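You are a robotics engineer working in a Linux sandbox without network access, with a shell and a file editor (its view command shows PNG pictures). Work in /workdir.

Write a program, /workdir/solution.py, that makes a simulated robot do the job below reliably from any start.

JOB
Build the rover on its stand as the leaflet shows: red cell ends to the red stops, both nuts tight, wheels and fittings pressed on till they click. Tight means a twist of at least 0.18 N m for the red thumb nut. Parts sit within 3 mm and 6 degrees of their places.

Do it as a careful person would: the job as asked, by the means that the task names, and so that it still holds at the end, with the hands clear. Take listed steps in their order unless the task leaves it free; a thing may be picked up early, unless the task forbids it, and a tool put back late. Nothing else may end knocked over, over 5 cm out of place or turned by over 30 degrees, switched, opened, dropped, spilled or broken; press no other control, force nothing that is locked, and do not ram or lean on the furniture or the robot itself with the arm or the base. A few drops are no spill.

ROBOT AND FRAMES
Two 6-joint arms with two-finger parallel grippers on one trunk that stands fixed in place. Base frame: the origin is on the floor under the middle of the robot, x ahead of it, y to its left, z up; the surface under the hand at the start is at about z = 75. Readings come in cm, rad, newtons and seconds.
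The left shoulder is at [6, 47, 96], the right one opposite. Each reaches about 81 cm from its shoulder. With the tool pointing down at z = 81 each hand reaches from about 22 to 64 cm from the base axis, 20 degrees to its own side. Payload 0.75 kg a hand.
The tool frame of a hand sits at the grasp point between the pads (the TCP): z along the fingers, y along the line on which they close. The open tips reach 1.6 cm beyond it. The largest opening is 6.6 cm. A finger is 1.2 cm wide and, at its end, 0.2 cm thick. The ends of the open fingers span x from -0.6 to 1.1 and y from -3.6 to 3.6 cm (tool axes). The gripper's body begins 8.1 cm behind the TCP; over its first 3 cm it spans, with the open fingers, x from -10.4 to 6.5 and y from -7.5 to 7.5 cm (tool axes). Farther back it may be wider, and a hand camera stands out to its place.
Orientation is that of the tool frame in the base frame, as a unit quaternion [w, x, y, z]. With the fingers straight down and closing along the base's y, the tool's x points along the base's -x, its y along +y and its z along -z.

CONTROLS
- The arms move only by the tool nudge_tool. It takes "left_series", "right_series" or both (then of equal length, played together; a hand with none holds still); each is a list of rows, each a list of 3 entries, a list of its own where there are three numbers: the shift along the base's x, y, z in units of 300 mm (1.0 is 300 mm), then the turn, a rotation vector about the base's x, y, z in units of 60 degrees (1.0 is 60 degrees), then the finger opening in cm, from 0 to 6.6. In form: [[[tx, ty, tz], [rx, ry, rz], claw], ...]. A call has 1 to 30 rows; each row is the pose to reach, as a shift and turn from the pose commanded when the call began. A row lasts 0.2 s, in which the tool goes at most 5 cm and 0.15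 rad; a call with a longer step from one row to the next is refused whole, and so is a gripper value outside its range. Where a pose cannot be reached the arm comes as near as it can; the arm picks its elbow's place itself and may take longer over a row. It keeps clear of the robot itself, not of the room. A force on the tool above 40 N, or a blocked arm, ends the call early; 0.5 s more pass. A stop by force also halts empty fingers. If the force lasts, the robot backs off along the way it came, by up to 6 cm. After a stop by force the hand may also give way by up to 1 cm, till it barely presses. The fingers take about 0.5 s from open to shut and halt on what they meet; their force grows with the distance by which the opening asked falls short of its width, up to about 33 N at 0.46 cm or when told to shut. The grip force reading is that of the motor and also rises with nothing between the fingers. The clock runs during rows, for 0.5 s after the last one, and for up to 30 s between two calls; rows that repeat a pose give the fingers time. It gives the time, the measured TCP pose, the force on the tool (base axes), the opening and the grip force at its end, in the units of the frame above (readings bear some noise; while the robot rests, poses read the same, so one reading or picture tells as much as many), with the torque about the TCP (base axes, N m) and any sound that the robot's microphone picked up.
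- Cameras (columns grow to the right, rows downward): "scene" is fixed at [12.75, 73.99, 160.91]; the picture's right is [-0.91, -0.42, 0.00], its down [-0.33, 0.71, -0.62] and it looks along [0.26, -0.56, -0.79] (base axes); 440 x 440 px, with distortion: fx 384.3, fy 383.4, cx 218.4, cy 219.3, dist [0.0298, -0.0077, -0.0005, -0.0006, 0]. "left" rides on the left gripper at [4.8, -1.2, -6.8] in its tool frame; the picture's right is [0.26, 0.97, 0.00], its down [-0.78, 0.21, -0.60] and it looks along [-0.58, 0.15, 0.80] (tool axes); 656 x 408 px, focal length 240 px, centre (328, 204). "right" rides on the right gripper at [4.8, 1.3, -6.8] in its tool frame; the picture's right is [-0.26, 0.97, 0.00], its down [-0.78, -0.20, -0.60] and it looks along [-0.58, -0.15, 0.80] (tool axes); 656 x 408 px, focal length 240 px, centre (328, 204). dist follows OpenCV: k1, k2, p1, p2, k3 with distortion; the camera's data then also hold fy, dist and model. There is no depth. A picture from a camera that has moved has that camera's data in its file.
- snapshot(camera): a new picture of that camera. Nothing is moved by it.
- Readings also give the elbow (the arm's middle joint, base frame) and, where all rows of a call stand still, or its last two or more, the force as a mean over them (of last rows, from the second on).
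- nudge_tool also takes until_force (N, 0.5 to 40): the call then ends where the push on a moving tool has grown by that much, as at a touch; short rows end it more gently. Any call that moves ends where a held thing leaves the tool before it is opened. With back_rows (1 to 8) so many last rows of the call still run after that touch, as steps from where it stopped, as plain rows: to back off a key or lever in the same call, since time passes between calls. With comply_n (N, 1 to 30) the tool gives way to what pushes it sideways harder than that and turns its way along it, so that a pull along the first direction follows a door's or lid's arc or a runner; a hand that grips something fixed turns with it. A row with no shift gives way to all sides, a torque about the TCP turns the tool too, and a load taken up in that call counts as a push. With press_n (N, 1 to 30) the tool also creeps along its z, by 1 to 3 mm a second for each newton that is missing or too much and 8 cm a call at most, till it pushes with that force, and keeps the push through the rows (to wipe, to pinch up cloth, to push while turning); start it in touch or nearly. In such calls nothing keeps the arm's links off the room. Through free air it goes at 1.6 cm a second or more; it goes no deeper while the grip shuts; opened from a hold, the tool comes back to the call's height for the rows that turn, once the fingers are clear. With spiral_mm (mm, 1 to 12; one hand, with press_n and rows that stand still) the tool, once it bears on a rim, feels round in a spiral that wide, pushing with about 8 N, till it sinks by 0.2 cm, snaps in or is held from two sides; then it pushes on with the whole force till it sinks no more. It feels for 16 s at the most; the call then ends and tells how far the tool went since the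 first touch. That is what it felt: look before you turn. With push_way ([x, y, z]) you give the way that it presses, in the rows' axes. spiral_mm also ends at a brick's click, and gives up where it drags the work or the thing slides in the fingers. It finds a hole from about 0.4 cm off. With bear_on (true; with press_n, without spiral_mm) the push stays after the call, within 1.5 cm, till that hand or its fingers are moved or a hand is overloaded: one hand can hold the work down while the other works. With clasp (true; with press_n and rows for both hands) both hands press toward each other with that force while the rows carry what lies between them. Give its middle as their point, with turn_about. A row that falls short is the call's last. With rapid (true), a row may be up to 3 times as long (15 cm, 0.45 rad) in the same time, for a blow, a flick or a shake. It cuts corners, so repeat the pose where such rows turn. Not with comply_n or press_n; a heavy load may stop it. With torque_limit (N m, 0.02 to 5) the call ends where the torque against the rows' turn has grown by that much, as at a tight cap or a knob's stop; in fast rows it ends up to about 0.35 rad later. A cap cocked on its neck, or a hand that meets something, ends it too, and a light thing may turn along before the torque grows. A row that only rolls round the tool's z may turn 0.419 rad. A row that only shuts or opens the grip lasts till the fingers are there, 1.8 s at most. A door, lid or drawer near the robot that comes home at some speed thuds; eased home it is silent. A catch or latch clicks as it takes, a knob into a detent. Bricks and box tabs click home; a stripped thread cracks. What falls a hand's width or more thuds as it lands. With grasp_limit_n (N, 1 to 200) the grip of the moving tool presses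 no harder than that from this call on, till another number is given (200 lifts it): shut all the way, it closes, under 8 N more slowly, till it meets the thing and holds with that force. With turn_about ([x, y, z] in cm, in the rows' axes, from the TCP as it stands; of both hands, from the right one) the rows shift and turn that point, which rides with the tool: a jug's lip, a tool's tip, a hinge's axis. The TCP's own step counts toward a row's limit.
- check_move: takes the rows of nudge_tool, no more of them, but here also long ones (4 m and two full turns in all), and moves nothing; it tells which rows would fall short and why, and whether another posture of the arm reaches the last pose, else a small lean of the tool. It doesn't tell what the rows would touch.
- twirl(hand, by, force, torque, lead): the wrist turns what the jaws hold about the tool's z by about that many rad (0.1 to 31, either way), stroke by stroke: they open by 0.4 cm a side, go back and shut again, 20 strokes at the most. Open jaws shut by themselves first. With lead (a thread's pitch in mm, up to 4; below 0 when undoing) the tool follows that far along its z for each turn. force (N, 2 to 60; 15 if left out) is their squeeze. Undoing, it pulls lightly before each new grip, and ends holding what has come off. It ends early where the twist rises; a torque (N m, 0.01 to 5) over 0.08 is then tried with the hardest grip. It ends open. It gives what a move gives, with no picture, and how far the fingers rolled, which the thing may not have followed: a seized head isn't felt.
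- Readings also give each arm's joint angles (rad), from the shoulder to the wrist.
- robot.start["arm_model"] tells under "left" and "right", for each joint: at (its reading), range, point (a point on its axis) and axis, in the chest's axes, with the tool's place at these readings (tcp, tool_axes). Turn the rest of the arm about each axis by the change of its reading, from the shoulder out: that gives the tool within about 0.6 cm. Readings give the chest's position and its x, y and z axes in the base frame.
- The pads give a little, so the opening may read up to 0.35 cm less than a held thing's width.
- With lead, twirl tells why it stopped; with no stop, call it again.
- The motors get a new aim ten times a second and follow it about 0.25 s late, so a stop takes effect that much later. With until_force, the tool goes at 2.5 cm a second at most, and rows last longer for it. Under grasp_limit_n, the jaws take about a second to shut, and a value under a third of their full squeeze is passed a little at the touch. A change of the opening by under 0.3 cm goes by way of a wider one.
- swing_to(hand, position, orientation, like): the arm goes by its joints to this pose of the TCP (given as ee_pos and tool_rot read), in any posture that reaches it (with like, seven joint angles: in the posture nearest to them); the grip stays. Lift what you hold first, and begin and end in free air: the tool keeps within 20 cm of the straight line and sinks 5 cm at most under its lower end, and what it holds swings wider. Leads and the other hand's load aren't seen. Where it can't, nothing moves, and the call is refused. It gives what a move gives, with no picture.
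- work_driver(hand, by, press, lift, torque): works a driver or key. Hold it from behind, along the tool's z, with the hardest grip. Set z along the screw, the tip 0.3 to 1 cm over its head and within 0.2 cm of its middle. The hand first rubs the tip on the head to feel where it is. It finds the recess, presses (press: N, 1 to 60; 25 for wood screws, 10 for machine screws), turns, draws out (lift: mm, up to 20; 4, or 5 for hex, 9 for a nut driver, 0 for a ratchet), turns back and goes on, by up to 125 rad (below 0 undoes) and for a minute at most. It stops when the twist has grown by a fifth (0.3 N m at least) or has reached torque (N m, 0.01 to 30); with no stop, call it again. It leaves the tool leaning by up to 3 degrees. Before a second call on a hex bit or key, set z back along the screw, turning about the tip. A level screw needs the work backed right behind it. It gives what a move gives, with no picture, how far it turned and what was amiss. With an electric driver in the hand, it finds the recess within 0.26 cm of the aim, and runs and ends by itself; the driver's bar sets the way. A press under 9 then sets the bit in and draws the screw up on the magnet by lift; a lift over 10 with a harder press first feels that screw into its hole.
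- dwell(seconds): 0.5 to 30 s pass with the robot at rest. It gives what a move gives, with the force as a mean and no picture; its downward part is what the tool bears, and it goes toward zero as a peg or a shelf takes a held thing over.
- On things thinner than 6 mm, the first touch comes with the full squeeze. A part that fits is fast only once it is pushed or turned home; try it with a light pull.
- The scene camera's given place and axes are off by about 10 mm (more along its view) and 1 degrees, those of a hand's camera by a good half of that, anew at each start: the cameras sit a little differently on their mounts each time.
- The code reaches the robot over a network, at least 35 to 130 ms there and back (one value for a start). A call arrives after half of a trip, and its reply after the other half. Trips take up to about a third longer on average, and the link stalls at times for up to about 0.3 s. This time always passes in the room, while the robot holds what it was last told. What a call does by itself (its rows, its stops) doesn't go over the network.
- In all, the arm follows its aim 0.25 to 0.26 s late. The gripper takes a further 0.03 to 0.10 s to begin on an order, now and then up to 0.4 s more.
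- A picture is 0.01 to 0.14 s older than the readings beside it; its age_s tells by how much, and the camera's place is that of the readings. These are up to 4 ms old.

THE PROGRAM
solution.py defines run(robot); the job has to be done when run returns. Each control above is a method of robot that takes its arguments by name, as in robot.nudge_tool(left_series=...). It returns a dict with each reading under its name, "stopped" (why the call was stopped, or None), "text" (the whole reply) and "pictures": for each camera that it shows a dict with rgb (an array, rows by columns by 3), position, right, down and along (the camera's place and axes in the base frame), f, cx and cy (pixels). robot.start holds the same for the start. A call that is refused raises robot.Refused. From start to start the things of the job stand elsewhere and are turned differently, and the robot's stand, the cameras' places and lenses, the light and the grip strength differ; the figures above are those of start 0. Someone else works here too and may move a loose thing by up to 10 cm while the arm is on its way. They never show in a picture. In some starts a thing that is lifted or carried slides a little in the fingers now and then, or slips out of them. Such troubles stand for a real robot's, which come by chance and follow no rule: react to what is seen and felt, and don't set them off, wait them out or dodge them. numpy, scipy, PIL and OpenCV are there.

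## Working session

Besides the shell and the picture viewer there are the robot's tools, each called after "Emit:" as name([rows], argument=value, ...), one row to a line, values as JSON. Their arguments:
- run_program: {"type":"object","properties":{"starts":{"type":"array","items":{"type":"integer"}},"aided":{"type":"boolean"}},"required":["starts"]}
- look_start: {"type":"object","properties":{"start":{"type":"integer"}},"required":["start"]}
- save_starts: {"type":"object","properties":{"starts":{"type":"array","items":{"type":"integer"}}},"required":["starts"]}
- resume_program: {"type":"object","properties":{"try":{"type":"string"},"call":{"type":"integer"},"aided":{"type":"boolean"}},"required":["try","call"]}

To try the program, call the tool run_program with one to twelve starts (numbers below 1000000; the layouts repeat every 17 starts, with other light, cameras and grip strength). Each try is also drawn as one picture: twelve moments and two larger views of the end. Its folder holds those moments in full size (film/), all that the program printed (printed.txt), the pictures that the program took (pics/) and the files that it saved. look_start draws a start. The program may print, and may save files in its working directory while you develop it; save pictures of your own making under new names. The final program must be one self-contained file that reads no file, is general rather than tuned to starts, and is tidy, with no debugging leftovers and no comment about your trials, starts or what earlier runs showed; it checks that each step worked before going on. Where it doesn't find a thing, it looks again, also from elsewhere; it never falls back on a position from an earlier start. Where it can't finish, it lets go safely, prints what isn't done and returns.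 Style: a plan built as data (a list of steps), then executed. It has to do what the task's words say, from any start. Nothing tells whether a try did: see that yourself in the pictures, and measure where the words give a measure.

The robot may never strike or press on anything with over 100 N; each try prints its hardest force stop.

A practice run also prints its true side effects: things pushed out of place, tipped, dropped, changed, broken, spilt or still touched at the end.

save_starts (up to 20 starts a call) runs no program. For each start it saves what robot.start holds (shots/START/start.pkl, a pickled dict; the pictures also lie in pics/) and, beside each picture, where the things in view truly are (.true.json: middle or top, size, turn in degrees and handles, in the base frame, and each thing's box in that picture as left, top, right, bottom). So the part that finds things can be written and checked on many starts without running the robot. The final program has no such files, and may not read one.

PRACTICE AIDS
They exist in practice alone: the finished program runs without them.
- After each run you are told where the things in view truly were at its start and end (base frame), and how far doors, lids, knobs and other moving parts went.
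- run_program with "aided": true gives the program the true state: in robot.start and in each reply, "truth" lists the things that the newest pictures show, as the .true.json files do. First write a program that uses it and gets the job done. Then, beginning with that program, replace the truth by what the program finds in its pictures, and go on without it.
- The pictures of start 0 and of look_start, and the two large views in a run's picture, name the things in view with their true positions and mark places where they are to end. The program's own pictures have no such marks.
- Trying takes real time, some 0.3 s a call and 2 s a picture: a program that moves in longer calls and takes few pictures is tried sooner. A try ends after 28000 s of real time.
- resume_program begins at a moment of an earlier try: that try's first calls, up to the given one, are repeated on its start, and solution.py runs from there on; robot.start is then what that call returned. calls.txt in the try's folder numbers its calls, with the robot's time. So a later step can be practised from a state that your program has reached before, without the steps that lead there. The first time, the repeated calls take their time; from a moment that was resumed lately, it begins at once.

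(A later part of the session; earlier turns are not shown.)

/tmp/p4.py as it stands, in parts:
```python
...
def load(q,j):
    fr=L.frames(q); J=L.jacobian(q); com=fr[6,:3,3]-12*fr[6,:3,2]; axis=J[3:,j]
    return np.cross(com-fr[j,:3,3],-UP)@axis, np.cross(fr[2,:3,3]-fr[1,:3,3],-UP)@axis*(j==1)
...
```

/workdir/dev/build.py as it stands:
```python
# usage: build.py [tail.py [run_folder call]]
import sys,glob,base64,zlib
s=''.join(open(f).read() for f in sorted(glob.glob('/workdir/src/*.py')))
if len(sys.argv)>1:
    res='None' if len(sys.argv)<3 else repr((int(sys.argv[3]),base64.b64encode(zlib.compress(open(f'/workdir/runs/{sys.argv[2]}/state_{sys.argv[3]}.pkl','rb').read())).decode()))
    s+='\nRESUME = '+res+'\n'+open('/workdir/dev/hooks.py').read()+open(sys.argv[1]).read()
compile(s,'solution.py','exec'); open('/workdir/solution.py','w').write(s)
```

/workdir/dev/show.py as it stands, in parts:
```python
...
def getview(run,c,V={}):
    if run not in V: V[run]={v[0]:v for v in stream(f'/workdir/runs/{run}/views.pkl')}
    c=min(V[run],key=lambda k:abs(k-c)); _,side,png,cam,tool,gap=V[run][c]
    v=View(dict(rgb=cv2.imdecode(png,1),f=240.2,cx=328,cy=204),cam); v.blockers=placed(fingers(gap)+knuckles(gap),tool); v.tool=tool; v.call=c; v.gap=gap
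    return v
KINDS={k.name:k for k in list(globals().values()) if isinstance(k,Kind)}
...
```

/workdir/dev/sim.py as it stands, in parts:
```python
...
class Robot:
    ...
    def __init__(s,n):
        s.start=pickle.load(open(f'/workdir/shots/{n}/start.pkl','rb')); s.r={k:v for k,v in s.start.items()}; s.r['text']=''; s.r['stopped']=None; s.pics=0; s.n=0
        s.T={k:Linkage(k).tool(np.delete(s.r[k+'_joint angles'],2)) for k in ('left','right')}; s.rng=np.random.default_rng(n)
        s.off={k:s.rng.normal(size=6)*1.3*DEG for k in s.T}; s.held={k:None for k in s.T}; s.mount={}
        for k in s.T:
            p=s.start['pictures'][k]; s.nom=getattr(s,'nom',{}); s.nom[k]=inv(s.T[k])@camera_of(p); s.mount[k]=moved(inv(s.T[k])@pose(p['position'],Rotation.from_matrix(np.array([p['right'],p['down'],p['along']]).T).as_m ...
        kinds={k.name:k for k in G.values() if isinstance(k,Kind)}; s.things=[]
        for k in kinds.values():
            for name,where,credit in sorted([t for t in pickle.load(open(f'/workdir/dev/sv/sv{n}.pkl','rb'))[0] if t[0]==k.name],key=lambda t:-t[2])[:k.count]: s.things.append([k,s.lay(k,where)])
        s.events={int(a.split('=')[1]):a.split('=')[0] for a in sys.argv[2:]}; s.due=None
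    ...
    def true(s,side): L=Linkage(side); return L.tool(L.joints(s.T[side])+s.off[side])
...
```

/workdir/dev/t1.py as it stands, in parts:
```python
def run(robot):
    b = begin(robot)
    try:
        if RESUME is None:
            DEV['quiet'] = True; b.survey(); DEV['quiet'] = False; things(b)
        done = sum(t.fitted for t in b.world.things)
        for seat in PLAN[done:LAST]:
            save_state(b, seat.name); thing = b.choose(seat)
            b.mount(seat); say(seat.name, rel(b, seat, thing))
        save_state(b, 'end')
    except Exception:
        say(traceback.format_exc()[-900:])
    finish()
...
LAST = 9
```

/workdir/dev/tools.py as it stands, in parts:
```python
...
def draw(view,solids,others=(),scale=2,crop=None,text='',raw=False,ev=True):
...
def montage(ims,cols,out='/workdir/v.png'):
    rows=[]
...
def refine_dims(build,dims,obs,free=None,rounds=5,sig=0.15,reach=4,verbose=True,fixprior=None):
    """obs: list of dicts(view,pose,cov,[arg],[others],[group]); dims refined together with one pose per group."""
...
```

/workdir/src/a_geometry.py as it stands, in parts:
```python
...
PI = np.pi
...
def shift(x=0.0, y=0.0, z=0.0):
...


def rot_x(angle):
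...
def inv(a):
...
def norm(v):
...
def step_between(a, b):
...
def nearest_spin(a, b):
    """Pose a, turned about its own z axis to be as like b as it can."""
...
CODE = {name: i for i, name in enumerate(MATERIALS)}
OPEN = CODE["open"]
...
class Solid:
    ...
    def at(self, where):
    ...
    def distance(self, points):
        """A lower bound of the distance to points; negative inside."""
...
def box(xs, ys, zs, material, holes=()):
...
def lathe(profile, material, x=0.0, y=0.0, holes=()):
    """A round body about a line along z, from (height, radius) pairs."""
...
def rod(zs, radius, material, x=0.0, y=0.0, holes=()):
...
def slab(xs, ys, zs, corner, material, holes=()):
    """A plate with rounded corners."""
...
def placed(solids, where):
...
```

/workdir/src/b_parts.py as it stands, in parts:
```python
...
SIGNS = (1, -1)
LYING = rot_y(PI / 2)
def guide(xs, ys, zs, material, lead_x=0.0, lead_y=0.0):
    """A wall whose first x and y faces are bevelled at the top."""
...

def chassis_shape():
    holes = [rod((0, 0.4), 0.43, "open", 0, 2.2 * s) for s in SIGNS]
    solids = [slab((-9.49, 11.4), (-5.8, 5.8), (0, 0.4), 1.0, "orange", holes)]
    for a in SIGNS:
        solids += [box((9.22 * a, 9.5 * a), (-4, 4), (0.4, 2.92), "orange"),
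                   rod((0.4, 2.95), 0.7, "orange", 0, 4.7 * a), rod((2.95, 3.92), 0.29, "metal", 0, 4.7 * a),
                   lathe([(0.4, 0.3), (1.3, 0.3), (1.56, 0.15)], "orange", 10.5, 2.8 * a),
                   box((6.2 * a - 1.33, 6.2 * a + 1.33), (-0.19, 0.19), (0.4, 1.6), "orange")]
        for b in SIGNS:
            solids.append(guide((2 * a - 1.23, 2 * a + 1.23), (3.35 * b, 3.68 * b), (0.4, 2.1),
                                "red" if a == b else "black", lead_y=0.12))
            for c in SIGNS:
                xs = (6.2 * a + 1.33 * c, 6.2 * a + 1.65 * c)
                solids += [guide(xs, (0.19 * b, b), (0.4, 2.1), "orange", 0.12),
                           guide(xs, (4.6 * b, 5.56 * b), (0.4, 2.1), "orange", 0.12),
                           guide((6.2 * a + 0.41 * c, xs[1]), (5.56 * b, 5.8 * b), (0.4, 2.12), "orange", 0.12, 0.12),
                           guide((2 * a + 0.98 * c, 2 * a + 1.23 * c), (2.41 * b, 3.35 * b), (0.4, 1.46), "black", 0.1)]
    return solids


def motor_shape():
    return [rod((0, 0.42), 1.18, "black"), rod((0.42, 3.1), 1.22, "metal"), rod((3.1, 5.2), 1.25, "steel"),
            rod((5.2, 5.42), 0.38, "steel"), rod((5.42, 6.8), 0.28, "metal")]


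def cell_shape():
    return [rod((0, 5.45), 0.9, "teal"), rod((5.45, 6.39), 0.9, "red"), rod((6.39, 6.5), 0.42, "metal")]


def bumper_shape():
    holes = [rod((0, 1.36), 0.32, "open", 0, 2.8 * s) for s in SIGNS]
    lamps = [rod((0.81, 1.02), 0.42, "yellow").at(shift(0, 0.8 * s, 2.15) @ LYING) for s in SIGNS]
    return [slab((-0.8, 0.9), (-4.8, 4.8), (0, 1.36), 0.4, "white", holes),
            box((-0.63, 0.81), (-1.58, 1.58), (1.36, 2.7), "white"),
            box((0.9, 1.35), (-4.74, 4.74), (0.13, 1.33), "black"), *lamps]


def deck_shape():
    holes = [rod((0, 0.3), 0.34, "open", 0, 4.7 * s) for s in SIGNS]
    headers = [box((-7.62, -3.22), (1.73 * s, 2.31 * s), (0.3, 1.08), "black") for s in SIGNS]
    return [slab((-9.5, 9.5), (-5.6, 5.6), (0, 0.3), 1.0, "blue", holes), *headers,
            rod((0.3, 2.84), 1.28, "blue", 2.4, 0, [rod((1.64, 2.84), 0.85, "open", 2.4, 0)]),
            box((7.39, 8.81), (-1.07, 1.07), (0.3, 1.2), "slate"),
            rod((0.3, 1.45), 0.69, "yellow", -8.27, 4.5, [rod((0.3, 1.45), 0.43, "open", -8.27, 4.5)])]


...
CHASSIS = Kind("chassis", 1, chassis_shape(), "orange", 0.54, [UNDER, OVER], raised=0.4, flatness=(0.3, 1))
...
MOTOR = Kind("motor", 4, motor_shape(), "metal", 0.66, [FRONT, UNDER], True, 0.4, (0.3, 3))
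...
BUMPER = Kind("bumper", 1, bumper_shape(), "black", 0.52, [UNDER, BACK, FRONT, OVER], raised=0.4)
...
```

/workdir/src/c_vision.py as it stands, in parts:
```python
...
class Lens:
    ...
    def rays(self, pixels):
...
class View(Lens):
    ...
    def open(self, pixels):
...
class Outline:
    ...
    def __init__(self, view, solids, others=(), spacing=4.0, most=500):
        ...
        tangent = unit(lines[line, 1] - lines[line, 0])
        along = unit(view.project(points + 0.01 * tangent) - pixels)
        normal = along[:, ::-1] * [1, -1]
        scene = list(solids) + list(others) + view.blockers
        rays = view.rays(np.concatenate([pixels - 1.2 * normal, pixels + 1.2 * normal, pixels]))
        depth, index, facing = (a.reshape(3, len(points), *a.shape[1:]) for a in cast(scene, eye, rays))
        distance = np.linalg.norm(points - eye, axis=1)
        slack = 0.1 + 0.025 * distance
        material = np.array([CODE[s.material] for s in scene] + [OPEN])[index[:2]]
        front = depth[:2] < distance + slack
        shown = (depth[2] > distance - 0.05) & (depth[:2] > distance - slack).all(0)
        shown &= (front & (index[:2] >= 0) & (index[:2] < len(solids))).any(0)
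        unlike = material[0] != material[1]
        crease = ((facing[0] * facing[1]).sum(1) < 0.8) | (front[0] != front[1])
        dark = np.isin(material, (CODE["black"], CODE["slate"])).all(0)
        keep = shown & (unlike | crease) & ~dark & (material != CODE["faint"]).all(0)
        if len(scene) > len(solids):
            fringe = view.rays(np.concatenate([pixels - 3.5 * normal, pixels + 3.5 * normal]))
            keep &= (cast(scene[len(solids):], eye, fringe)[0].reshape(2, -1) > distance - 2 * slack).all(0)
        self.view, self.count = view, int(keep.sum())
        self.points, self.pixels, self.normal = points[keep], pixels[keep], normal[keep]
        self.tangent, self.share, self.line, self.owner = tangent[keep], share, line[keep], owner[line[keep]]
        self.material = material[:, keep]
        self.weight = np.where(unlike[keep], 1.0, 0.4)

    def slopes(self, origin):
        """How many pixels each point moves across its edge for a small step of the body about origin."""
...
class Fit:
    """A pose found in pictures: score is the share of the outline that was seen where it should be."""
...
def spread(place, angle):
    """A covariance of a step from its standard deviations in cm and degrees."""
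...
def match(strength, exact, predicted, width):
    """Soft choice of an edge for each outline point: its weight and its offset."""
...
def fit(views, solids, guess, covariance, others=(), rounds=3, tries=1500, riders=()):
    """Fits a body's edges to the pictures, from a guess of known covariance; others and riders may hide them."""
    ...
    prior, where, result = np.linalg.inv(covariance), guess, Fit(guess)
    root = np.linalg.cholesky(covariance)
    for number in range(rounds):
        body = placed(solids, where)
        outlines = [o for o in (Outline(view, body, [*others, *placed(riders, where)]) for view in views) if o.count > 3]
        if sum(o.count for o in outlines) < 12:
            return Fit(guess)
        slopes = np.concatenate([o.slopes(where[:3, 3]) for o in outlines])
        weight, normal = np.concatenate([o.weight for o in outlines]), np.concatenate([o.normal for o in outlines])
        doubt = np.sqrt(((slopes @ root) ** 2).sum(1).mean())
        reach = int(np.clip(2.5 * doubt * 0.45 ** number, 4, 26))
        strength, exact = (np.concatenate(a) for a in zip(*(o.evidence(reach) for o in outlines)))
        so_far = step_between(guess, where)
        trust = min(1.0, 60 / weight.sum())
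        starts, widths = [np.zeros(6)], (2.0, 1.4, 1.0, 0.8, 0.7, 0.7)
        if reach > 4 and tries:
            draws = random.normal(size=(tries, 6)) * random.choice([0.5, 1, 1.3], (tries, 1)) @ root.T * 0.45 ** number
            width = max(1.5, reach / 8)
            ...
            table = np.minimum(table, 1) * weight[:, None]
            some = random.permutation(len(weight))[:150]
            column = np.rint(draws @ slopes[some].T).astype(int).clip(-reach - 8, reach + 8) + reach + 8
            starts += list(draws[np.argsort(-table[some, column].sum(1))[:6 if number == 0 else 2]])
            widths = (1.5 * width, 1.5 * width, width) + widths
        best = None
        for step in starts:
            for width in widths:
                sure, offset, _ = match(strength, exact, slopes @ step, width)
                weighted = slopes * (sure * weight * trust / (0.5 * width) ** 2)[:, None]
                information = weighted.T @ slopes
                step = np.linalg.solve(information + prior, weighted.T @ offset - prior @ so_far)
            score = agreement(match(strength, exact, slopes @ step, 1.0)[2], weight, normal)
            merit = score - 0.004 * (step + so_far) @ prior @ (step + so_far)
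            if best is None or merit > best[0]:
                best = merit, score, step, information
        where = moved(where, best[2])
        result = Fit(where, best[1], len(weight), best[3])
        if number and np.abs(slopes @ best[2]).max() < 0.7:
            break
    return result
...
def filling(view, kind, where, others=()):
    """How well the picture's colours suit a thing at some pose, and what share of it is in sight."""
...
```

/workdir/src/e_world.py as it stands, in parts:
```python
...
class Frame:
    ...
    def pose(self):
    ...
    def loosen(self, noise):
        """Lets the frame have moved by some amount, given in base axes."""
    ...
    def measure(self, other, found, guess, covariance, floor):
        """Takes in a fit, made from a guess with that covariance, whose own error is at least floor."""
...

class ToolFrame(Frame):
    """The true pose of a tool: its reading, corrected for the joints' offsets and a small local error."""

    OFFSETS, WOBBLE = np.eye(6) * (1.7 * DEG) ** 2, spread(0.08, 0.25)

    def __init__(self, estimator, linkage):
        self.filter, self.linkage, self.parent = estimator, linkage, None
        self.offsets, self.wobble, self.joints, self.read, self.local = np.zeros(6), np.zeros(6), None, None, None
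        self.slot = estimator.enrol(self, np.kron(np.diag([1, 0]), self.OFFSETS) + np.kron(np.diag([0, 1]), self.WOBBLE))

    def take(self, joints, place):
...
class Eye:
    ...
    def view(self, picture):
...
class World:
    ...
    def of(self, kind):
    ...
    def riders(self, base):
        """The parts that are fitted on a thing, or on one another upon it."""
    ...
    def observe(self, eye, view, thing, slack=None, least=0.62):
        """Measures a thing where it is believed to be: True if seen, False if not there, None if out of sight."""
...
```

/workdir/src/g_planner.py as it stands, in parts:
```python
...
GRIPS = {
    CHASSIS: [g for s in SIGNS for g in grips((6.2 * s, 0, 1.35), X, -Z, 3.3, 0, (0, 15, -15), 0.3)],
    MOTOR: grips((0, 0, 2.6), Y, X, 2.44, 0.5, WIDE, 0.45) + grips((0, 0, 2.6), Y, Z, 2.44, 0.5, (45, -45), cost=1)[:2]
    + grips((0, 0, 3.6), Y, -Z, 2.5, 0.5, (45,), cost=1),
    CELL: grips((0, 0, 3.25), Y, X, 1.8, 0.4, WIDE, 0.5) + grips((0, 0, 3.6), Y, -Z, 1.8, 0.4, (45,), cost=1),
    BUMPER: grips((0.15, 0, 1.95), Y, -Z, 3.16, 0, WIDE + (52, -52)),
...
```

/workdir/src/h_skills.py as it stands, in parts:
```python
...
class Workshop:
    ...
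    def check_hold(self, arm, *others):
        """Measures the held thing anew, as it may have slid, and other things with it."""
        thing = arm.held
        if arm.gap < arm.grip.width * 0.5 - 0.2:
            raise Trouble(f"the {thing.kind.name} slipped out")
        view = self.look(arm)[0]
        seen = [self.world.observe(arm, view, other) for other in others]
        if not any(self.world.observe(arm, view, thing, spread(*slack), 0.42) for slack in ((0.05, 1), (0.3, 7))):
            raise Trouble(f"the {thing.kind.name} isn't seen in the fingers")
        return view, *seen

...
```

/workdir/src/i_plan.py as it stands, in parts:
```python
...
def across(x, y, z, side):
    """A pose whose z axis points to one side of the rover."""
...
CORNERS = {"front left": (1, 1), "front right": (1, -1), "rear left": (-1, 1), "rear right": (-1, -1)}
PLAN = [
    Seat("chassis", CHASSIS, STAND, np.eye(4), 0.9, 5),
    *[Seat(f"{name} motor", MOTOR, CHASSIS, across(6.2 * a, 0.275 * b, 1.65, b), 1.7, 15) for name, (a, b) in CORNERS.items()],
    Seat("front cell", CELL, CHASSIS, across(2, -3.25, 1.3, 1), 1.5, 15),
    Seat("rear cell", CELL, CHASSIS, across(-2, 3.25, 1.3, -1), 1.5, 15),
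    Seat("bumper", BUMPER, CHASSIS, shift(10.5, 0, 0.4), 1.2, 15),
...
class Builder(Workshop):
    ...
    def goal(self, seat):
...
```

Emit:
resume_program(try="015_start2", call=247)

```text
start 2: the program ran to its end; ended at 375 s after 12 calls; force stops 0; side effects: rover bumper is still touched; picture: runs/019_start2/film.png
truly, at the start (base frame, cm): build stand middle [47.5, 20.0, 76.8], turned -90.0 degrees; orange chassis middle [47.4, 56.3, 77.4], turned -90.0 degrees; blue deck middle [50.6, 37.6, 77.7], turned -158.0 degrees; gear motor middle [48.1, -0.7, 76.6], turned -172.0 degrees; gear motor middle [48.1, -9.9, 76.6], turned -172.0 degrees; gear motor middle [42.7, -0.7, 76.6], turned -172.0 degrees; gear motor middle [42.7, -9.9, 76.6], turned -172.0 degrees; teal cell middle [48.1, -18.9, 76.3], turned -160.0 degrees; teal cell middle [42.7, -18.9, 76.3], turned -160.0 degrees; rover wheel middle [55.1, 0.8, 78.4], turned -103.0 degrees; rover wheel middle [55.1, -5.9, 78.4], turned -103.0 degrees; rover wheel middle [55.1, -12.6, 78.4], turned -103.0 degrees; rover wheel middle [55.1, -19.3, 78.4], turned -103.0 degrees; red thumb nut middle [28.1, 31.3, 75.8], turned -119.0 degrees; red thumb nut middle [34.9, 13.8, 75.8], turned 72.0 degrees; white bumper middle [32.1, 53.9, 76.7], turned -105.0 degrees
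truly, at the end (base frame, cm): orange chassis middle [46.5, 20.0, 79.8], turned -90.0 degrees; blue deck middle [50.5, 37.6, 77.7], turned -157.0 degrees; gear motor middle [41.3, 23.6, 79.8], turned -36.0 degrees; gear motor middle [53.6, 23.8, 79.4], turned 0.0 degrees; gear motor middle [41.3, 16.3, 79.4], turned -179.0 degrees; gear motor middle [53.7, 16.5, 79.5], turned 1.0 degrees; teal cell middle [49.5, 20.0, 79.1], turned 1.0 degrees; teal cell middle [45.5, 19.9, 79.1], turned 0.0 degrees; rover wheel middle [55.1, 0.7, 78.4], turned -16.0 degrees; rover wheel middle [55.0, -6.0, 78.4], turned -3.0 degrees; rover wheel middle [55.1, -12.7, 78.4], turned -179.0 degrees; rover wheel middle [55.1, -19.4, 78.4], turned -179.0 degrees; red thumb nut middle [28.1, 31.3, 75.8], turned -119.0 degrees; red thumb nut middle [34.9, 13.8, 75.8], turned 72.0 degrees; white bumper middle [37.4, 19.8, 82.7], turned -90.0 degrees; green rover board middle [35.0, 7.1, 76.1], turned -90.0 degrees
```

```bash
cd /workdir && tail -n 42 runs/019_start2/log.txt | grep -v "^left_\|^right_" | cut -c1-180
```

```text
[247 0s] route bumper [31.64 53.87 76.74] left grip 1 lean 0 relay None
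[249 362s]   see bumper True q1.14 sh1.00 n229 d [-0.01 -0.1   0.03] [ 0.1 -0.5 -0.1]
[251 364s]   see bumper True q1.09 sh1.00 n287 d [-0.01 -0.02  0.01] [ 0.1 -0.5  0. ]
[254 368s]   settled [ 0.01 -0.01  0.04] [-0.   0.3 -0.1] F [ 1.1  1.3 -1. ]
[255 369s]   settled [0.1  0.08 0.  ] [ 0.3 -0.  -0.2] F [ 0.6 -0.2  1.2]
[256 370s]   jaws left (0,) gap 3.08
[259 375s]   see chassis False q0.51 sh0.63 n427 d [0. 0. 0.] [0. 0. 0.]
[259 375s]   see bumper True q0.76 sh0.92 n357 d [-0.02 -0.11  0.01] [-0.2 -0.6  0. ]
[259 375s] Traceback (most recent call last):
  File "solution.py", line 1942, in run
    seat = PLAN[7]; b.world.of(CHASSIS)[0].loosen(spread(0.05, 0.3)); thing = b.choose(seat); arm = b.fetch(seat, thing); home, way = b.line_up(arm, seat); save_state(b, 'lined')
                                                                                                                                      ~~~~~~~~~^^^^^^^^^^^
  File "solution.py", line 1839, in line_up
    raise Trouble(f"the {seat.base.name} isn't seen")
<run_path>.Trouble: the chassis isn't seen

[259 375s] END real 19s
```

```bash
cd /workdir && cat > dev/redo.py <<'E'
# helpers: load a saved state, redo fits on recorded pictures
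exec(open('/workdir/dev/show.py').read().split("if __name__")[0])
class Unp(pickle.Unpickler):
    def persistent_load(s,p): return {'kind':lambda:KINDS[p[1]],'grip':lambda:GRIPS[KINDS[p[1][0]]][p[1][1]],'robot':lambda:None,'none':lambda:None,'class':lambda:globals()[p[1]]}[p[0]]()
def state(run,c): return Unp(open(f'/workdir/runs/{run}/state_{c}.pkl','rb')).load()
def fits(run): return pickle.load(open(f'/workdir/runs/{run}/fits.pkl','rb'))
def fitted(run,c,name): v=getview(run,c); return [v.camera@f[3] for f in fits(run) if f[0]==v.call and f[1]==name][-1]
E
cat > /tmp/r1.py <<'E'
exec(open('/workdir/dev/redo.py').read())
b=state('015_start2',247); ch=b.world.of(CHASSIS)[0]; load=[s for r in b.world.riders(ch) for s in placed(r.kind.solids,inv(ch.pose)@r.pose)]; ims=[]
for run,c in (('019_start2',259),('015_start2',247)):
    v=getview(run,c); O=placed(BUMPER.solids,fitted(run,c,'bumper')) if c>250 else []
    f=fit([v],CHASSIS.solids+load,ch.pose,spread(0.15,1),O); print(f.score,f.count,filling(v,CHASSIS,f.pose,O+placed(load,f.pose)),step_between(ch.pose,f.pose))
    ims.append(draw(v,placed(CHASSIS.solids+load,f.pose),O,scale=900))
montage(ims,2)
E
python /tmp/r1.py
```

```text
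0.32827079073761317 458 (np.float64(0.8055062601245354), np.float64(0.3118279569892473)) [0.03 0.05 0.09 0.01 0.   0.01]
0.5480243593109266 666 (np.float64(0.9103679925588581), np.float64(0.4600760456273764)) [ 0.02  0.01 -0.01 -0.   -0.    0.  ]
```

View /workdir/v.png

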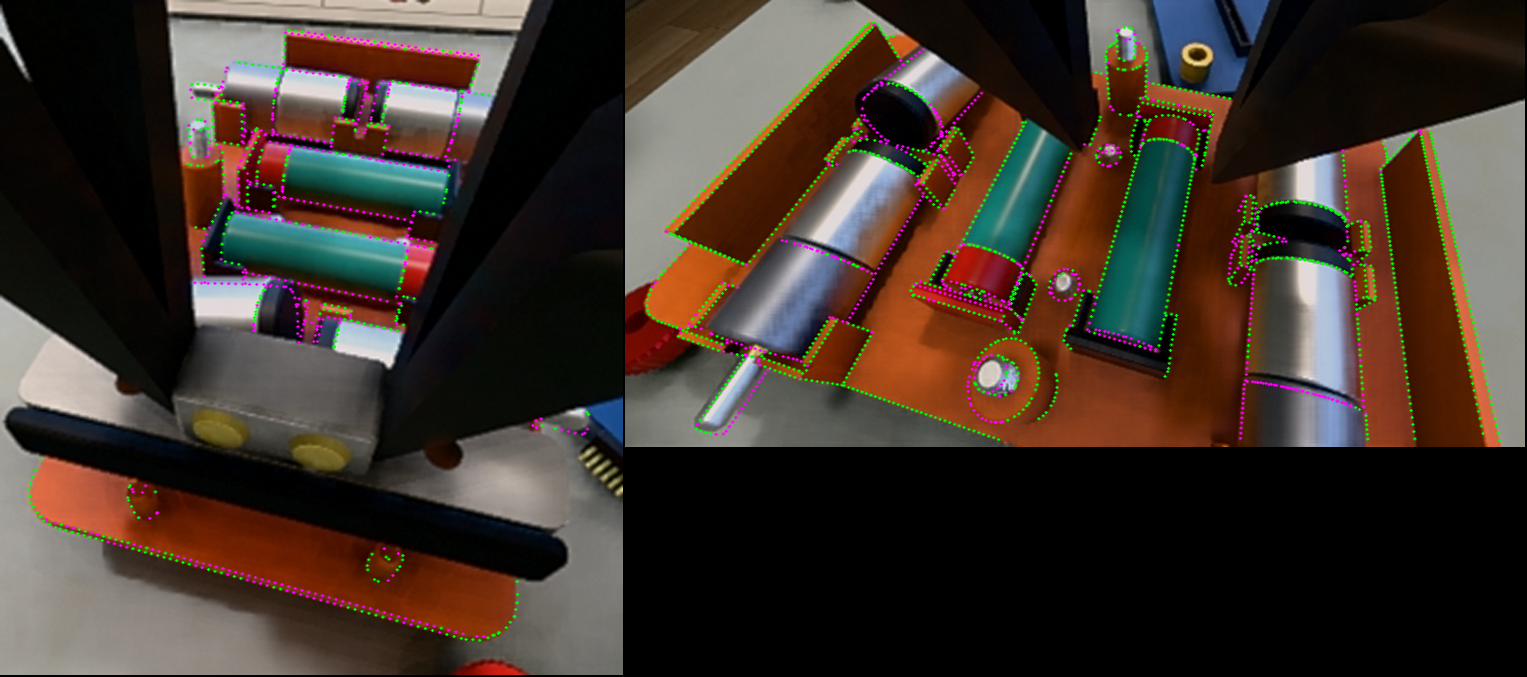

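```bash
cd /workdir && cat > dev/m2.py <<'E'
exec(open('/workdir/dev/redo.py').read())
run='015_start2'; b=state(run,247); ch=b.world.of(CHASSIS)[0]; R=b.world.riders(ch)
bad=[r for r in R if r.kind is MOTOR and abs(r.local[2,2])>0.1][0]
D=dict(rc=1.18,rn=1.22,rg=1.25,z1=.42,z2=3.1,z3=5.2,rb=.38,z4=5.42,rs=.28,z5=6.8,h=1.65,cr=.9,c1=5.45,c2=6.39,cb=.42,ch=1.3,
  sr=.29,s1=3.7,s2=3.92,st=.2,pr=.7,ph=2.95,gr=.3,g1=1.3,g2=1.56,gt=.15,gx=10.5,gy=2.8,front=11.4,rear=9.49,W=5.8,T=.4,w0=9.22,w1=9.5,wh=2.92,wy=4.,
  dv=.19,dh=1.6,bx=1.33,bo=1.65,bh=2.1,ey=5.56,sy=3.35,so=3.68,
  **{f'{a}{i}':0. for a in 'xy' for i in range(6)})
def motor(d): return [rod((0,d['z1']),d['rc'],"black"),rod((d['z1'],d['z2']),d['rn'],"metal"),rod((d['z2'],d['z3']),d['rg'],"steel"),rod((d['z3'],d['z4']),d['rb'],"steel"),rod((d['z4'],d['z5']),d['rs'],"metal")]
def cell(d): return [rod((0,d['c1']),d['cr'],"teal"),rod((d['c1'],d['c2']),d['cr'],"red"),rod((d['c2'],6.5),d['cb'],"metal")]
def chassis(d):
    T=d['T']; S=[slab((-d['rear'],d['front']),(-d['W'],d['W']),(0,T),1.0,"orange")]
    for a in SIGNS:
        S+=[box((d['w0']*a,d['w1']*a),(-d['wy'],d['wy']),(T,d['wh']),"orange"),rod((T,d['ph']),d['pr'],"orange",0,4.7*a),lathe([(d['ph'],d['sr']),(d['s1'],d['sr']),(d['s2'],d['st'])],"metal",0,4.7*a),
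            lathe([(T,d['gr']),(d['g1'],d['gr']),(d['g2'],d['gt'])],"orange",d['gx'],d['gy']*a),box((6.2*a-d['bx'],6.2*a+d['bx']),(-d['dv'],d['dv']),(T,d['dh']),"orange")]
        for b in SIGNS:
            S.append(guide((2*a-1.23,2*a+1.23),(d['sy']*b,d['so']*b),(T,2.1),"red" if a==b else "black",lead_y=0.12))
            for c in SIGNS:
                xs=(6.2*a+d['bx']*c,6.2*a+d['bo']*c)
                S+=[guide(xs,(d['dv']*b,b),(T,d['bh']),"orange",0.12),guide(xs,(4.6*b,d['ey']*b),(T,d['bh']),"orange",0.12),guide((6.2*a+0.41*c,xs[1]),(d['ey']*b,d['W']*b),(T,d['bh']+.02),"orange",0.12,0.12),guide((2*a+0.98*c,2*a+1.23*c),(2.41*b,d['sy']*b),(T,1.46),"black",0.1)]
    return S
def build(d,n):
    if n=='motor': return motor(d)
    if n=='cell': return cell(d)
    S=chassis(d)
    for i,(a,b) in enumerate(CORNERS.values()):
        if i<n and i!=1: S+=placed(motor(d),across(6.2*a+d[f'x{i}'],0.275*b+d[f'y{i}'],d['h'],b))
    for i,s in ((4,1),(5,-1)):
        if i<n: S+=placed(cell(d),across(2*s+d[f'x{i}'],-3.25*s+d[f'y{i}'],d['ch'],s))
    return S
obs=[]; F=fits(run); ends=[72,93,113,147,198,247]
for c in sorted({f[0] for f in F if f[1]=='chassis' and f[2] and f[0]<262}):
    v=getview(run,c); n=sum(c>=e for e in ends); P=fitted(run,c,'chassis'); O=placed(MOTOR.solids,P@bad.local) if n>1 else []
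    for f in F:
        if f[0]==c and f[1]!='chassis' and c not in ends:
            O+=placed(KINDS[f[1]].solids,v.camera@f[3])
            if f[1] in('motor','cell') and len(obs)%3==0: obs.append(dict(view=v,pose=v.camera@f[3],cov=spread(.3,3),arg=f[1]))
    obs.append(dict(view=v,pose=P,cov=spread(.3,3),arg=n,others=O,c=c))
for f in F:
    if f[1] in('motor','cell') and f[2] and not any(g[0]==f[0] and g[1]=='chassis' for g in F): v=getview(run,f[0]); obs.append(dict(view=v,pose=v.camera@f[3],cov=spread(.3,3),arg=f[1]))
print(len(obs)); sig={k:.1 for k in D}; sig['z3']=.03; sig['T']=.02
D=refine_dims(build,D,obs,sig=sig,rounds=4); pickle.dump(D,open('/tmp/m2.pkl','wb'))
montage([draw(o['view'],placed(build(D,o['arg']),o['pose']),o['others'],scale=760) for o in obs if o.get('c') in (147,257)],2)
E
time python dev/m2.py
```

```text
57
score 0.69 rc=1.196 rn=1.209 rg=1.239 z1=0.443 z2=3.036 z3=5.119 rb=0.355 z4=5.385 rs=0.279 z5=6.709 h=1.624 cr=0.897 c1=5.453 c2=6.388 cb=0.419 ch=1.323 sr=0.291 s1=3.802 s2=3.983 st=0.201 pr=0.695 ph=2.930 gr=0.298 g1=1.372(0.04) g2=1.491(0.03) gt=0.210 gx=10.511 gy=2.805 front=11.399 rear=9.476 W=5.792 T=0.386 w0=9.232 w1=9.511 wh=2.871 wy=3.985 dv=0.196 dh=1.570 bx=1.351 bo=1.648 bh=2.078 ey=5.539 sy=3.343 so=3.687 x0=-0.057 x1=0.000(0.10) x2=0.002 x3=0.043 x4=-0.029 x5=-0.050 y0=0.059 y1=0.000(0.10) y2=-0.018 y3=-0.089 y4=0.044 y5=0.045
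real	0m52.211s
user	0m53.059s
sys	0m0.908s
```

```bash
cd /workdir && python - <<'E'
p='/workdir/src/b_parts.py'; s=open(p).read()
old=s[s.index("def chassis_shape"):s.index("def cell_shape")]
new='''def chassis_shape():
    holes = [rod((0, 0.4), 0.43, "open", 0, 2.2 * s) for s in SIGNS]
    solids = [slab((-9.49, 11.4), (-5.8, 5.8), (0, 0.4), 1.0, "orange", holes)]
    for a in SIGNS:
        solids += [box((9.23 * a, 9.5 * a), (-4, 4), (0.4, 2.89), "orange"), rod((0.4, 2.95), 0.7, "orange", 0, 4.7 * a),
                   lathe([(2.95, 0.29), (3.81, 0.29), (4.0, 0.2)], "metal", 0, 4.7 * a),
                   lathe([(0.4, 0.3), (1.38, 0.3), (1.5, 0.21)], "orange", 10.5, 2.8 * a),
                   box((6.2 * a - 1.35, 6.2 * a + 1.35), (-0.2, 0.2), (0.4, 1.59), "orange")]
        for b in SIGNS:
            solids.append(guide((2 * a - 1.23, 2 * a + 1.23), (3.35 * b, 3.69 * b), (0.4, 2.1),
                                "red" if a == b else "black", lead_y=0.12))
            for c in SIGNS:
                xs = (6.2 * a + 1.35 * c, 6.2 * a + 1.65 * c)
                solids += [guide(xs, (0.2 * b, b), (0.4, 2.1), "orange", 0.12),
                           guide(xs, (4.6 * b, 5.55 * b), (0.4, 2.1), "orange", 0.12),
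                           guide((6.2 * a + 0.41 * c, xs[1]), (5.55 * b, 5.8 * b), (0.4, 2.11), "orange", 0.12, 0.12),
                           guide((2 * a + 0.98 * c, 2 * a + 1.23 * c), (2.41 * b, 3.35 * b), (0.4, 1.46), "black", 0.1)]
    return solids


def motor_shape():
    return [rod((0, 0.44), 1.2, "black"), rod((0.44, 3.04), 1.21, "metal"), rod((3.04, 5.13), 1.245, "steel"),
            rod((5.13, 5.39), 0.355, "steel"), rod((5.39, 6.72), 0.28, "metal")]


'''
open(p,'w').write(s.replace(old,new))
E
python dev/show.py 015_start2 251:bumper. 267:bumper. 251:bumper 257:bumper
```

```text
(no output)
```

View /workdir/v.png

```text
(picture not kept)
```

```bash
cd /workdir && cat > dev/m3.py <<'E'
exec(open('/workdir/dev/redo.py').read())
def gather(name,runs,lo=0,hi=1e9,cov=spread(.3,3)):
    obs=[]
    for run in runs:
        F=fits(run)
        for c in sorted({f[0] for f in F if f[1]==name and f[2] and lo<=f[0]<=hi}):
            v=getview(run,c); obs.append(dict(view=v,pose=fitted(run,c,name),cov=cov,c=c,others=[s for f in F if f[0]==c and f[1]!=name and f[2] for s in placed(KINDS[f[1]].solids,v.camera@f[3])]))
    return obs
if __name__=='__main__':
    D=dict(x0=-.8,x1=.9,W=4.8,H=1.36,hr=.32,hy=2.8,b0=-.63,b1=.81,bw=1.58,bh=2.7,sx=.95,sz=.75,sr=.45,sw=4.75,se=4.4,lz=2.15,ly=.8,lr=.42,lx=1.02)
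    def build(d):
        holes=[rod((0,d['H']),d['hr'],"open",0,d['hy']*s) for s in SIGNS]
        lamps=[rod((d['b1'],d['lx']),d['lr'],"yellow").at(shift(0,d['ly']*s,d['lz'])@LYING) for s in SIGNS]
        strip=lathe([(-d['sw'],.2),(-d['se'],d['sr']),(d['se'],d['sr']),(d['sw'],.2)],"black").at(shift(d['sx'],0,d['sz'])@rot_x(PI/2))
        return [slab((d['x0'],d['x1']),(-d['W'],d['W']),(0,d['H']),0.4,"white",holes),slab((d['b0'],d['b1']),(-d['bw'],d['bw']),(d['H'],d['bh']),0.15,"white"),strip,*lamps]
    obs=gather('bumper',['015_start2','016_start2','019_start2'])+gather('bumper',['014_start2'],0,22)
    sig={k:.15 for k in D}; sig['hy']=.005
    D=refine_dims(build,D,obs,sig=sig,rounds=7,reach=6)
    montage([draw(o['view'],placed(build(D),o['pose']),o['others'],scale=500) for o in obs[1:6:2]],3)
E
python - <<'E'
p='/workdir/src/c_vision.py'; s=open(p).read()
s=s.replace("""        material = np.array([CODE[s.material] for s in scene] + [OPEN])[index[:2]]
""","""        material = np.array([CODE[s.material] for s in scene] + [OPEN])[index[:2]]
        for hole in (hole for solid in solids for hole in solid.holes):
            material[hole.distance(eye + rays[:2 * len(points)] * np.minimum(depth[:2], 999).reshape(-1, 1)).reshape(2, -1) < 0.001] = OPEN
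""")
open(p,'w').write(s)
E
python dev/m3.py; python -c "
import json;d=json.load(open('/workdir/shots/2/pics/000_scene.true.json'));print(str(d)[:200]);T=d if isinstance(d,list) else d.get('things',d)
seen=set()
for t in T:
    if t['name'] not in seen: seen.add(t['name']); print(t['name'],t.get('size'))
"
```

```text
score 0.59 x0=-0.776 x1=0.906 W=4.778 H=1.371(0.05) hr=0.301 hy=2.800 b0=-0.718 b1=0.783 bw=1.584 bh=2.603(0.05) sx=1.014 sz=0.658(0.06) sr=0.457 sw=4.922 se=4.543(0.02) lz=2.183(0.05) ly=0.800 lr=0.416 lx=1.005
{'time_s': 0.0, 'things': [{'name': 'build stand', 'centre': [47.5, 20.0, 76.8], 'size': [10.0, 15.0, 3.6], 'yaw': -90.0, 'tilt': 0, 'foot_top_z': [75.0, 78.6], 'box': [173, 148, 241, 205]}, {'name': 
build stand [10.0, 15.0, 3.6]
orange chassis [11.6, 20.9, 4.0]
blue deck [11.2, 19.0, 3.0]
gear motor [2.5, 2.5, 6.8]
teal cell [1.8, 1.8, 6.5]
rover wheel [5.9, 5.9, 3.4]
red thumb nut [2.6, 2.6, 1.6]
white bumper [9.6, 2.2, 2.7]
```

```bash
cd /workdir && python - <<'E'
p='/workdir/src/b_parts.py'; s=open(p).read()
old=s[s.index("def bumper_shape"):s.index("def deck_shape")]
new='''def bumper_shape():
    holes = [rod((0, 1.37), 0.31, "open", 0, 2.8 * s) for s in SIGNS]
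    lamps = [rod((0.79, 1.0), 0.42, "yellow").at(shift(0, 0.8 * s, 2.19) @ LYING) for s in SIGNS]
    strip = lathe([(-4.88, 0.2), (-4.52, 0.45), (4.52, 0.45), (4.88, 0.2)], "black").at(shift(1, 0, 0.69) @ rot_x(PI / 2))
    return [slab((-0.78, 0.9), (-4.79, 4.79), (0, 1.37), 0.4, "white", holes),
            slab((-0.72, 0.79), (-1.59, 1.59), (1.37, 2.64), 0.15, "white"), strip, *lamps]


'''
open(p,'w').write(s.replace(old,new))
p='/workdir/src/c_vision.py'; s=open(p).read()
s=s.replace("""        self.weight = np.where(unlike[keep], 1.0, 0.4)
""","""        self.weight = np.where(unlike[keep], 1.0, 0.4)
        self.blur = np.hypot(1, 0.04 * view.f / distance[keep, None])
""")
s=s.replace("""        weight, normal = np.concatenate([o.weight for o in outlines]), np.concatenate([o.normal for o in outlines])
""","""        weight, normal, blur = (np.concatenate(a) for a in zip(*((o.weight, o.normal, o.blur) for o in outlines)))
""")
s=s.replace("sure, offset, _ = match(strength, exact, slopes @ step, width)","sure, offset, _ = match(strength, exact, slopes @ step, np.maximum(width, 0.7 * blur))")
s=s.replace("match(strength, exact, slopes @ step, 1.0)[2], weight, normal)","match(strength, exact, slopes @ step, blur)[2], weight, normal)")
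open(p,'w').write(s)
p='/workdir/src/e_world.py'; s=open(p).read()
s=s.replace('''

class ToolFrame(Frame):''','''
    def confine(self, where, covariance):
        """Takes in that the frame's parent holds it near some pose."""
        self.measure(self.parent, Fit(where, information=np.linalg.inv(covariance)), where, covariance, 0 * covariance)


class ToolFrame(Frame):''')
open(p,'w').write(s)
p='/workdir/src/h_skills.py'; s=open(p).read()
s=s.replace("seen = [self.world.observe(arm, view, other) for other in others]","seen = [self.world.observe(arm, view, other, least=0.48) for other in others]")
open(p,'w').write(s)
p='/workdir/src/i_plan.py'; s=open(p).read()
s=s.replace("across(6.2 * a, 0.275 * b, 1.65, b), 1.7, 15)","across(6.2 * a, 0.31 * b, 1.64, b), 1.7, 15)"); open(p,'w').write(s)
p='/workdir/dev/t2.py'; s=open(p).read()
s=s.replace("        seat = PLAN[7]; b.world.of(CHASSIS)[0].loosen(spread(0.05, 0.3));","""        for st in PLAN[1:7]:
            where = b.goal(st)[0]; t = min(b.world.of(st.kind), key=lambda t: norm((t.pose - where)[:3, 3]))
            if st is not PLAN[2]: t.confine(nearest_spin(where, t.pose), spread((.06, .06, .01), .4))
        seat = PLAN[7];""")
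open(p,'w').write(s)
E
python dev/build.py dev/t1.py && timeout 500 python dev/sim.py 31 && grep "off seat\|Error\|Trouble" /tmp/sim31/log.txt | cut -c1-120;  python dev/build.py dev/t2.py 015_start2 247
```

```text
Traceback (most recent call last):
  File "/workdir/dev/sim.py", line 64, in <module>
    R=Robot(N); t=time.time(); G['run'](R); print(N,'sim %.0fs pics %d cpu %.0fs'%(R.r['time_s'],R.pics,time.time()-t))
  File "/workdir/dev/sim.py", line 13, in __init__
    p=s.start['pictures'][k]; s.nom=getattr(s,'nom',{}); s.nom[k]=inv(s.T[k])@camera_of(p); s.mount[k]=moved(inv(s.T[k])@pose(p['position'],Rotation.from_matrix(np.array([p['right'],p['down'],p['along']]).T).as_matrix()),s.rng.normal(size=6)*[.2,.2,.3,.005,.005,.005])
                                                         ~~~~~^^^
TypeError: 'function' object does not support item assignment
```

```bash
cd /workdir && sed -i "s/s.nom=getattr(s,'nom',{}); //; s/s.mount={}$/s.mount={}; s.nom={}/" dev/sim.py && python dev/build.py dev/t1.py && timeout 550 python dev/sim.py 31 && grep "off seat\|Error\|Trouble" /tmp/sim31/log.txt | cut -c1-120;  python dev/build.py dev/t2.py 015_start2 247
```

```text
31 sim 334s pics 72 cpu 51s
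[43 58s] chassis off seat [-0.    0.01 -0.  ] [-0. -0.  0.]
[63 86s] front left motor off seat [-0.   -0.01 -0.01] [-0.1 -0.  -0.1]
[82 108s] front right motor off seat [-0.    0.01 -0.  ] [-0.1 -0.   0.1]
[101 133s] rear left motor off seat [0. 0. 0.] [-0.1  0.  -0. ]
[120 156s] rear right motor off seat [ 0.    0.   -0.02] [-0.2  0.   0.1]
[157 216s] front cell off seat [-0.03  0.07  0.15] [1.6 0.  0.3]
[195 279s] rear cell off seat [-0.01  0.07  0.07] [-2.  -0.  -0.2]
[214 303s] bumper off seat [ 0.01  0.01 -0.02] [-0. -0.  0.]
[236 334s] deck off seat [ 0.  0. -0.] [-0. -0. -0.]
```

Emit:
resume_program(try="015_start2", call=247)

```text
start 2: the program ran to its end; ended at 394 s after 38 calls; force stops 0; side effects: rover bumper is still touched; picture: runs/020_start2/film.png
truly, at the start (base frame, cm): build stand middle [47.5, 20.0, 76.8], turned -90.0 degrees; orange chassis middle [47.4, 56.3, 77.4], turned -90.0 degrees; blue deck middle [50.6, 37.6, 77.7], turned -158.0 degrees; gear motor middle [48.1, -0.7, 76.6], turned -172.0 degrees; gear motor middle [48.1, -9.9, 76.6], turned -172.0 degrees; gear motor middle [42.7, -0.7, 76.6], turned -172.0 degrees; gear motor middle [42.7, -9.9, 76.6], turned -172.0 degrees; teal cell middle [48.1, -18.9, 76.3], turned -160.0 degrees; teal cell middle [42.7, -18.9, 76.3], turned -160.0 degrees; rover wheel middle [55.1, 0.8, 78.4], turned -103.0 degrees; rover wheel middle [55.1, -5.9, 78.4], turned -103.0 degrees; rover wheel middle [55.1, -12.6, 78.4], turned -103.0 degrees; rover wheel middle [55.1, -19.3, 78.4], turned -103.0 degrees; red thumb nut middle [28.1, 31.3, 75.8], turned -119.0 degrees; red thumb nut middle [34.9, 13.8, 75.8], turned 72.0 degrees; white bumper middle [32.1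, 53.9, 76.7], turned -105.0 degrees
truly, at the end (base frame, cm): orange chassis middle [46.5, 20.0, 79.8], turned -90.0 degrees; blue deck middle [50.5, 37.6, 77.7], turned -158.0 degrees; gear motor middle [41.3, 23.6, 79.8], turned -36.0 degrees; gear motor middle [53.6, 23.8, 79.4], turned 0.0 degrees; gear motor middle [41.3, 16.3, 79.4], turned -180.0 degrees; gear motor middle [53.7, 16.4, 79.5], turned 0.0 degrees; teal cell middle [49.5, 20.0, 79.1], turned 0.0 degrees; teal cell middle [45.5, 20.0, 79.1], turned 0.0 degrees; rover wheel middle [55.1, 0.7, 78.4], turned -16.0 degrees; rover wheel middle [55.0, -6.0, 78.4], turned -3.0 degrees; rover wheel middle [55.1, -12.7, 78.4], turned -179.0 degrees; rover wheel middle [55.1, -19.4, 78.4], turned -179.0 degrees; red thumb nut middle [28.1, 31.3, 75.8], turned -119.0 degrees; red thumb nut middle [34.9, 13.8, 75.8], turned 72.0 degrees; white bumper middle [36.6, 20.0, 79.6], turned -90.0 degrees; green rover board middle [35.0, 7.1, 76.1], turned -90.0 degrees
```

```bash
cd /workdir && tail -n 52 $(ls -d runs/*/ | tail -1)log.txt | grep -v "^left_\|^right_\|^chest" | cut -c1-180
```

```text
[247 0s] route bumper [31.58 53.88 76.71] left grip 1 lean 0 relay None
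[249 362s]   see bumper True q1.19 sh1.00 n192 d [-0.03 -0.08  0.02] [ 0.3 -1.5  0. ]
[251 364s]   see bumper True q0.85 sh1.00 n246 d [ 0.01 -0.03 -0.02] [ 0. -0.  0.]
[254 367s]   settled [-0.    0.02 -0.  ] [ 0.   0.  -0.2] F [ 0.3  0.4 -1.7]
[255 368s]   settled [-0.02  0.04 -0.06] [0.1 0.2 0.4] F [1.4 0.  1.4]
[256 369s]   jaws left (0,) gap 3.08
[259 375s]   see chassis True q0.58 sh0.57 n443 d [-0.02  0.01 -0.02] [-0. -0. -0.]
[259 375s]   see bumper True q0.77 sh0.92 n305 d [ 0.03 -0.05 -0.01] [ 0.  -0.3  0.1]
[261 376s]   see chassis True q0.53 sh0.52 n426 d [-0.01  0.   -0.01] [-0. -0. -0.]
[261 376s]   see bumper True q0.73 sh0.93 n297 d [0. 0. 0.] [-0.1 -0.  -0.1]
[264 380s]   settled [ 0.02 -0.04 -0.01] [-0.1 -0.1  0. ] F [-0.6  1.9 -0.5]
[265 380s]   see chassis True q0.51 sh0.55 n399 d [-0.    0.01 -0.01] [-0. -0. -0.]
[265 380s]   see bumper True q0.68 sh0.93 n297 d [ 0.02  0.   -0.01] [0.1 0.3 0. ]
[266 381s]   settled [-0.   -0.04  0.01] [-0.2 -0.1 -0. ] F [ 2.4 -2.1 -0.4]
[266 381s] STATE lined
[267 383s] STATE in
[269 384s] cmd -0.5 miss [-0.02  0.02 -0.57] F [ 0.5 -0.9  1.6] chassis 0.37 [-0.23 -0.06 -0.07] [-0.5  0.   0.8] part 0.45 [ 0.2  -0.07  0.66] [ 0.6  0.2 -0.8]
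[271 385s] cmd -0.4 miss [-0.01  0.03 -0.47] F [ 0.5 -1.3  1.6] chassis 0.36 [-0.15 -0.03 -0.04] [-0.4  0.1  0.7] part 0.41 [ 0.12 -0.06  0.53] [ 0.4 -0.1 -0.6]
[273 386s] cmd -0.3 miss [-0.01  0.02 -0.33] F [0.9 0.  1.2] chassis 0.37 [-0.17 -0.04 -0.04] [-0.5  0.1  0.6] part 0.41 [ 0.15 -0.05  0.39] [ 0.5 -0.  -0.5]
[275 388s] cmd -0.2 miss [-0.01  0.   -0.23] F [ 0.5 -1.  -0.1] chassis 0.35 [-0.09 -0.03 -0.01] [-0.3  0.1  0.5] part 0.45 [ 0.08 -0.05  0.26] [ 0.3  0.  -0.4]
[277 389s] cmd -0.1 miss [-0.01 -0.01 -0.21] F [0.1 0.1 0.6] chassis 0.35 [-0.14 -0.04 -0.02] [-0.3  0.1  0.5] part 0.48 [ 0.12 -0.05  0.27] [ 0.3 -0.  -0.5]
[279 390s] cmd 0.0 miss [ 0.   -0.01 -0.12] F [ 0.3 -0.7  1.8] chassis 0.32 [-0.11 -0.05 -0.  ] [-0.6  0.1  0.5] part 0.44 [ 0.11 -0.06  0.15] [ 0.5 -0.1 -0.5]
[281 392s] cmd 0.1 miss [-0.   -0.02 -0.06] F [-0.1 -0.6  2.8] chassis 0.35 [-0.07 -0.05  0.02] [-0.5  0.   0.4] part 0.41 [ 0.07 -0.05  0.05] [ 0.5  0.1 -0.5]
[283 393s] cmd 0.2 miss [-0.   -0.01 -0.02] F [ 0.2 -0.6  3.1] chassis 0.34 [-0.09 -0.06  0.01] [-0.5  0.   0.5] part 0.40 [ 0.08 -0.05  0.03] [ 0.6  0.1 -0.5]
[284 394s]    ! nudge_tool None ['heard: snap']
[285 394s] cmd 0.3 miss [-0.01 -0.    0.06] F [0.3 0.  8.3] chassis 0.34 [-0.08 -0.06 -0.  ] [-0.6 -0.   0.5] part 0.36 [ 0.05 -0.04 -0.05] [ 0.8  0.5 -0.5]
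[285 394s] taken
[285 394s] END real 68s
```

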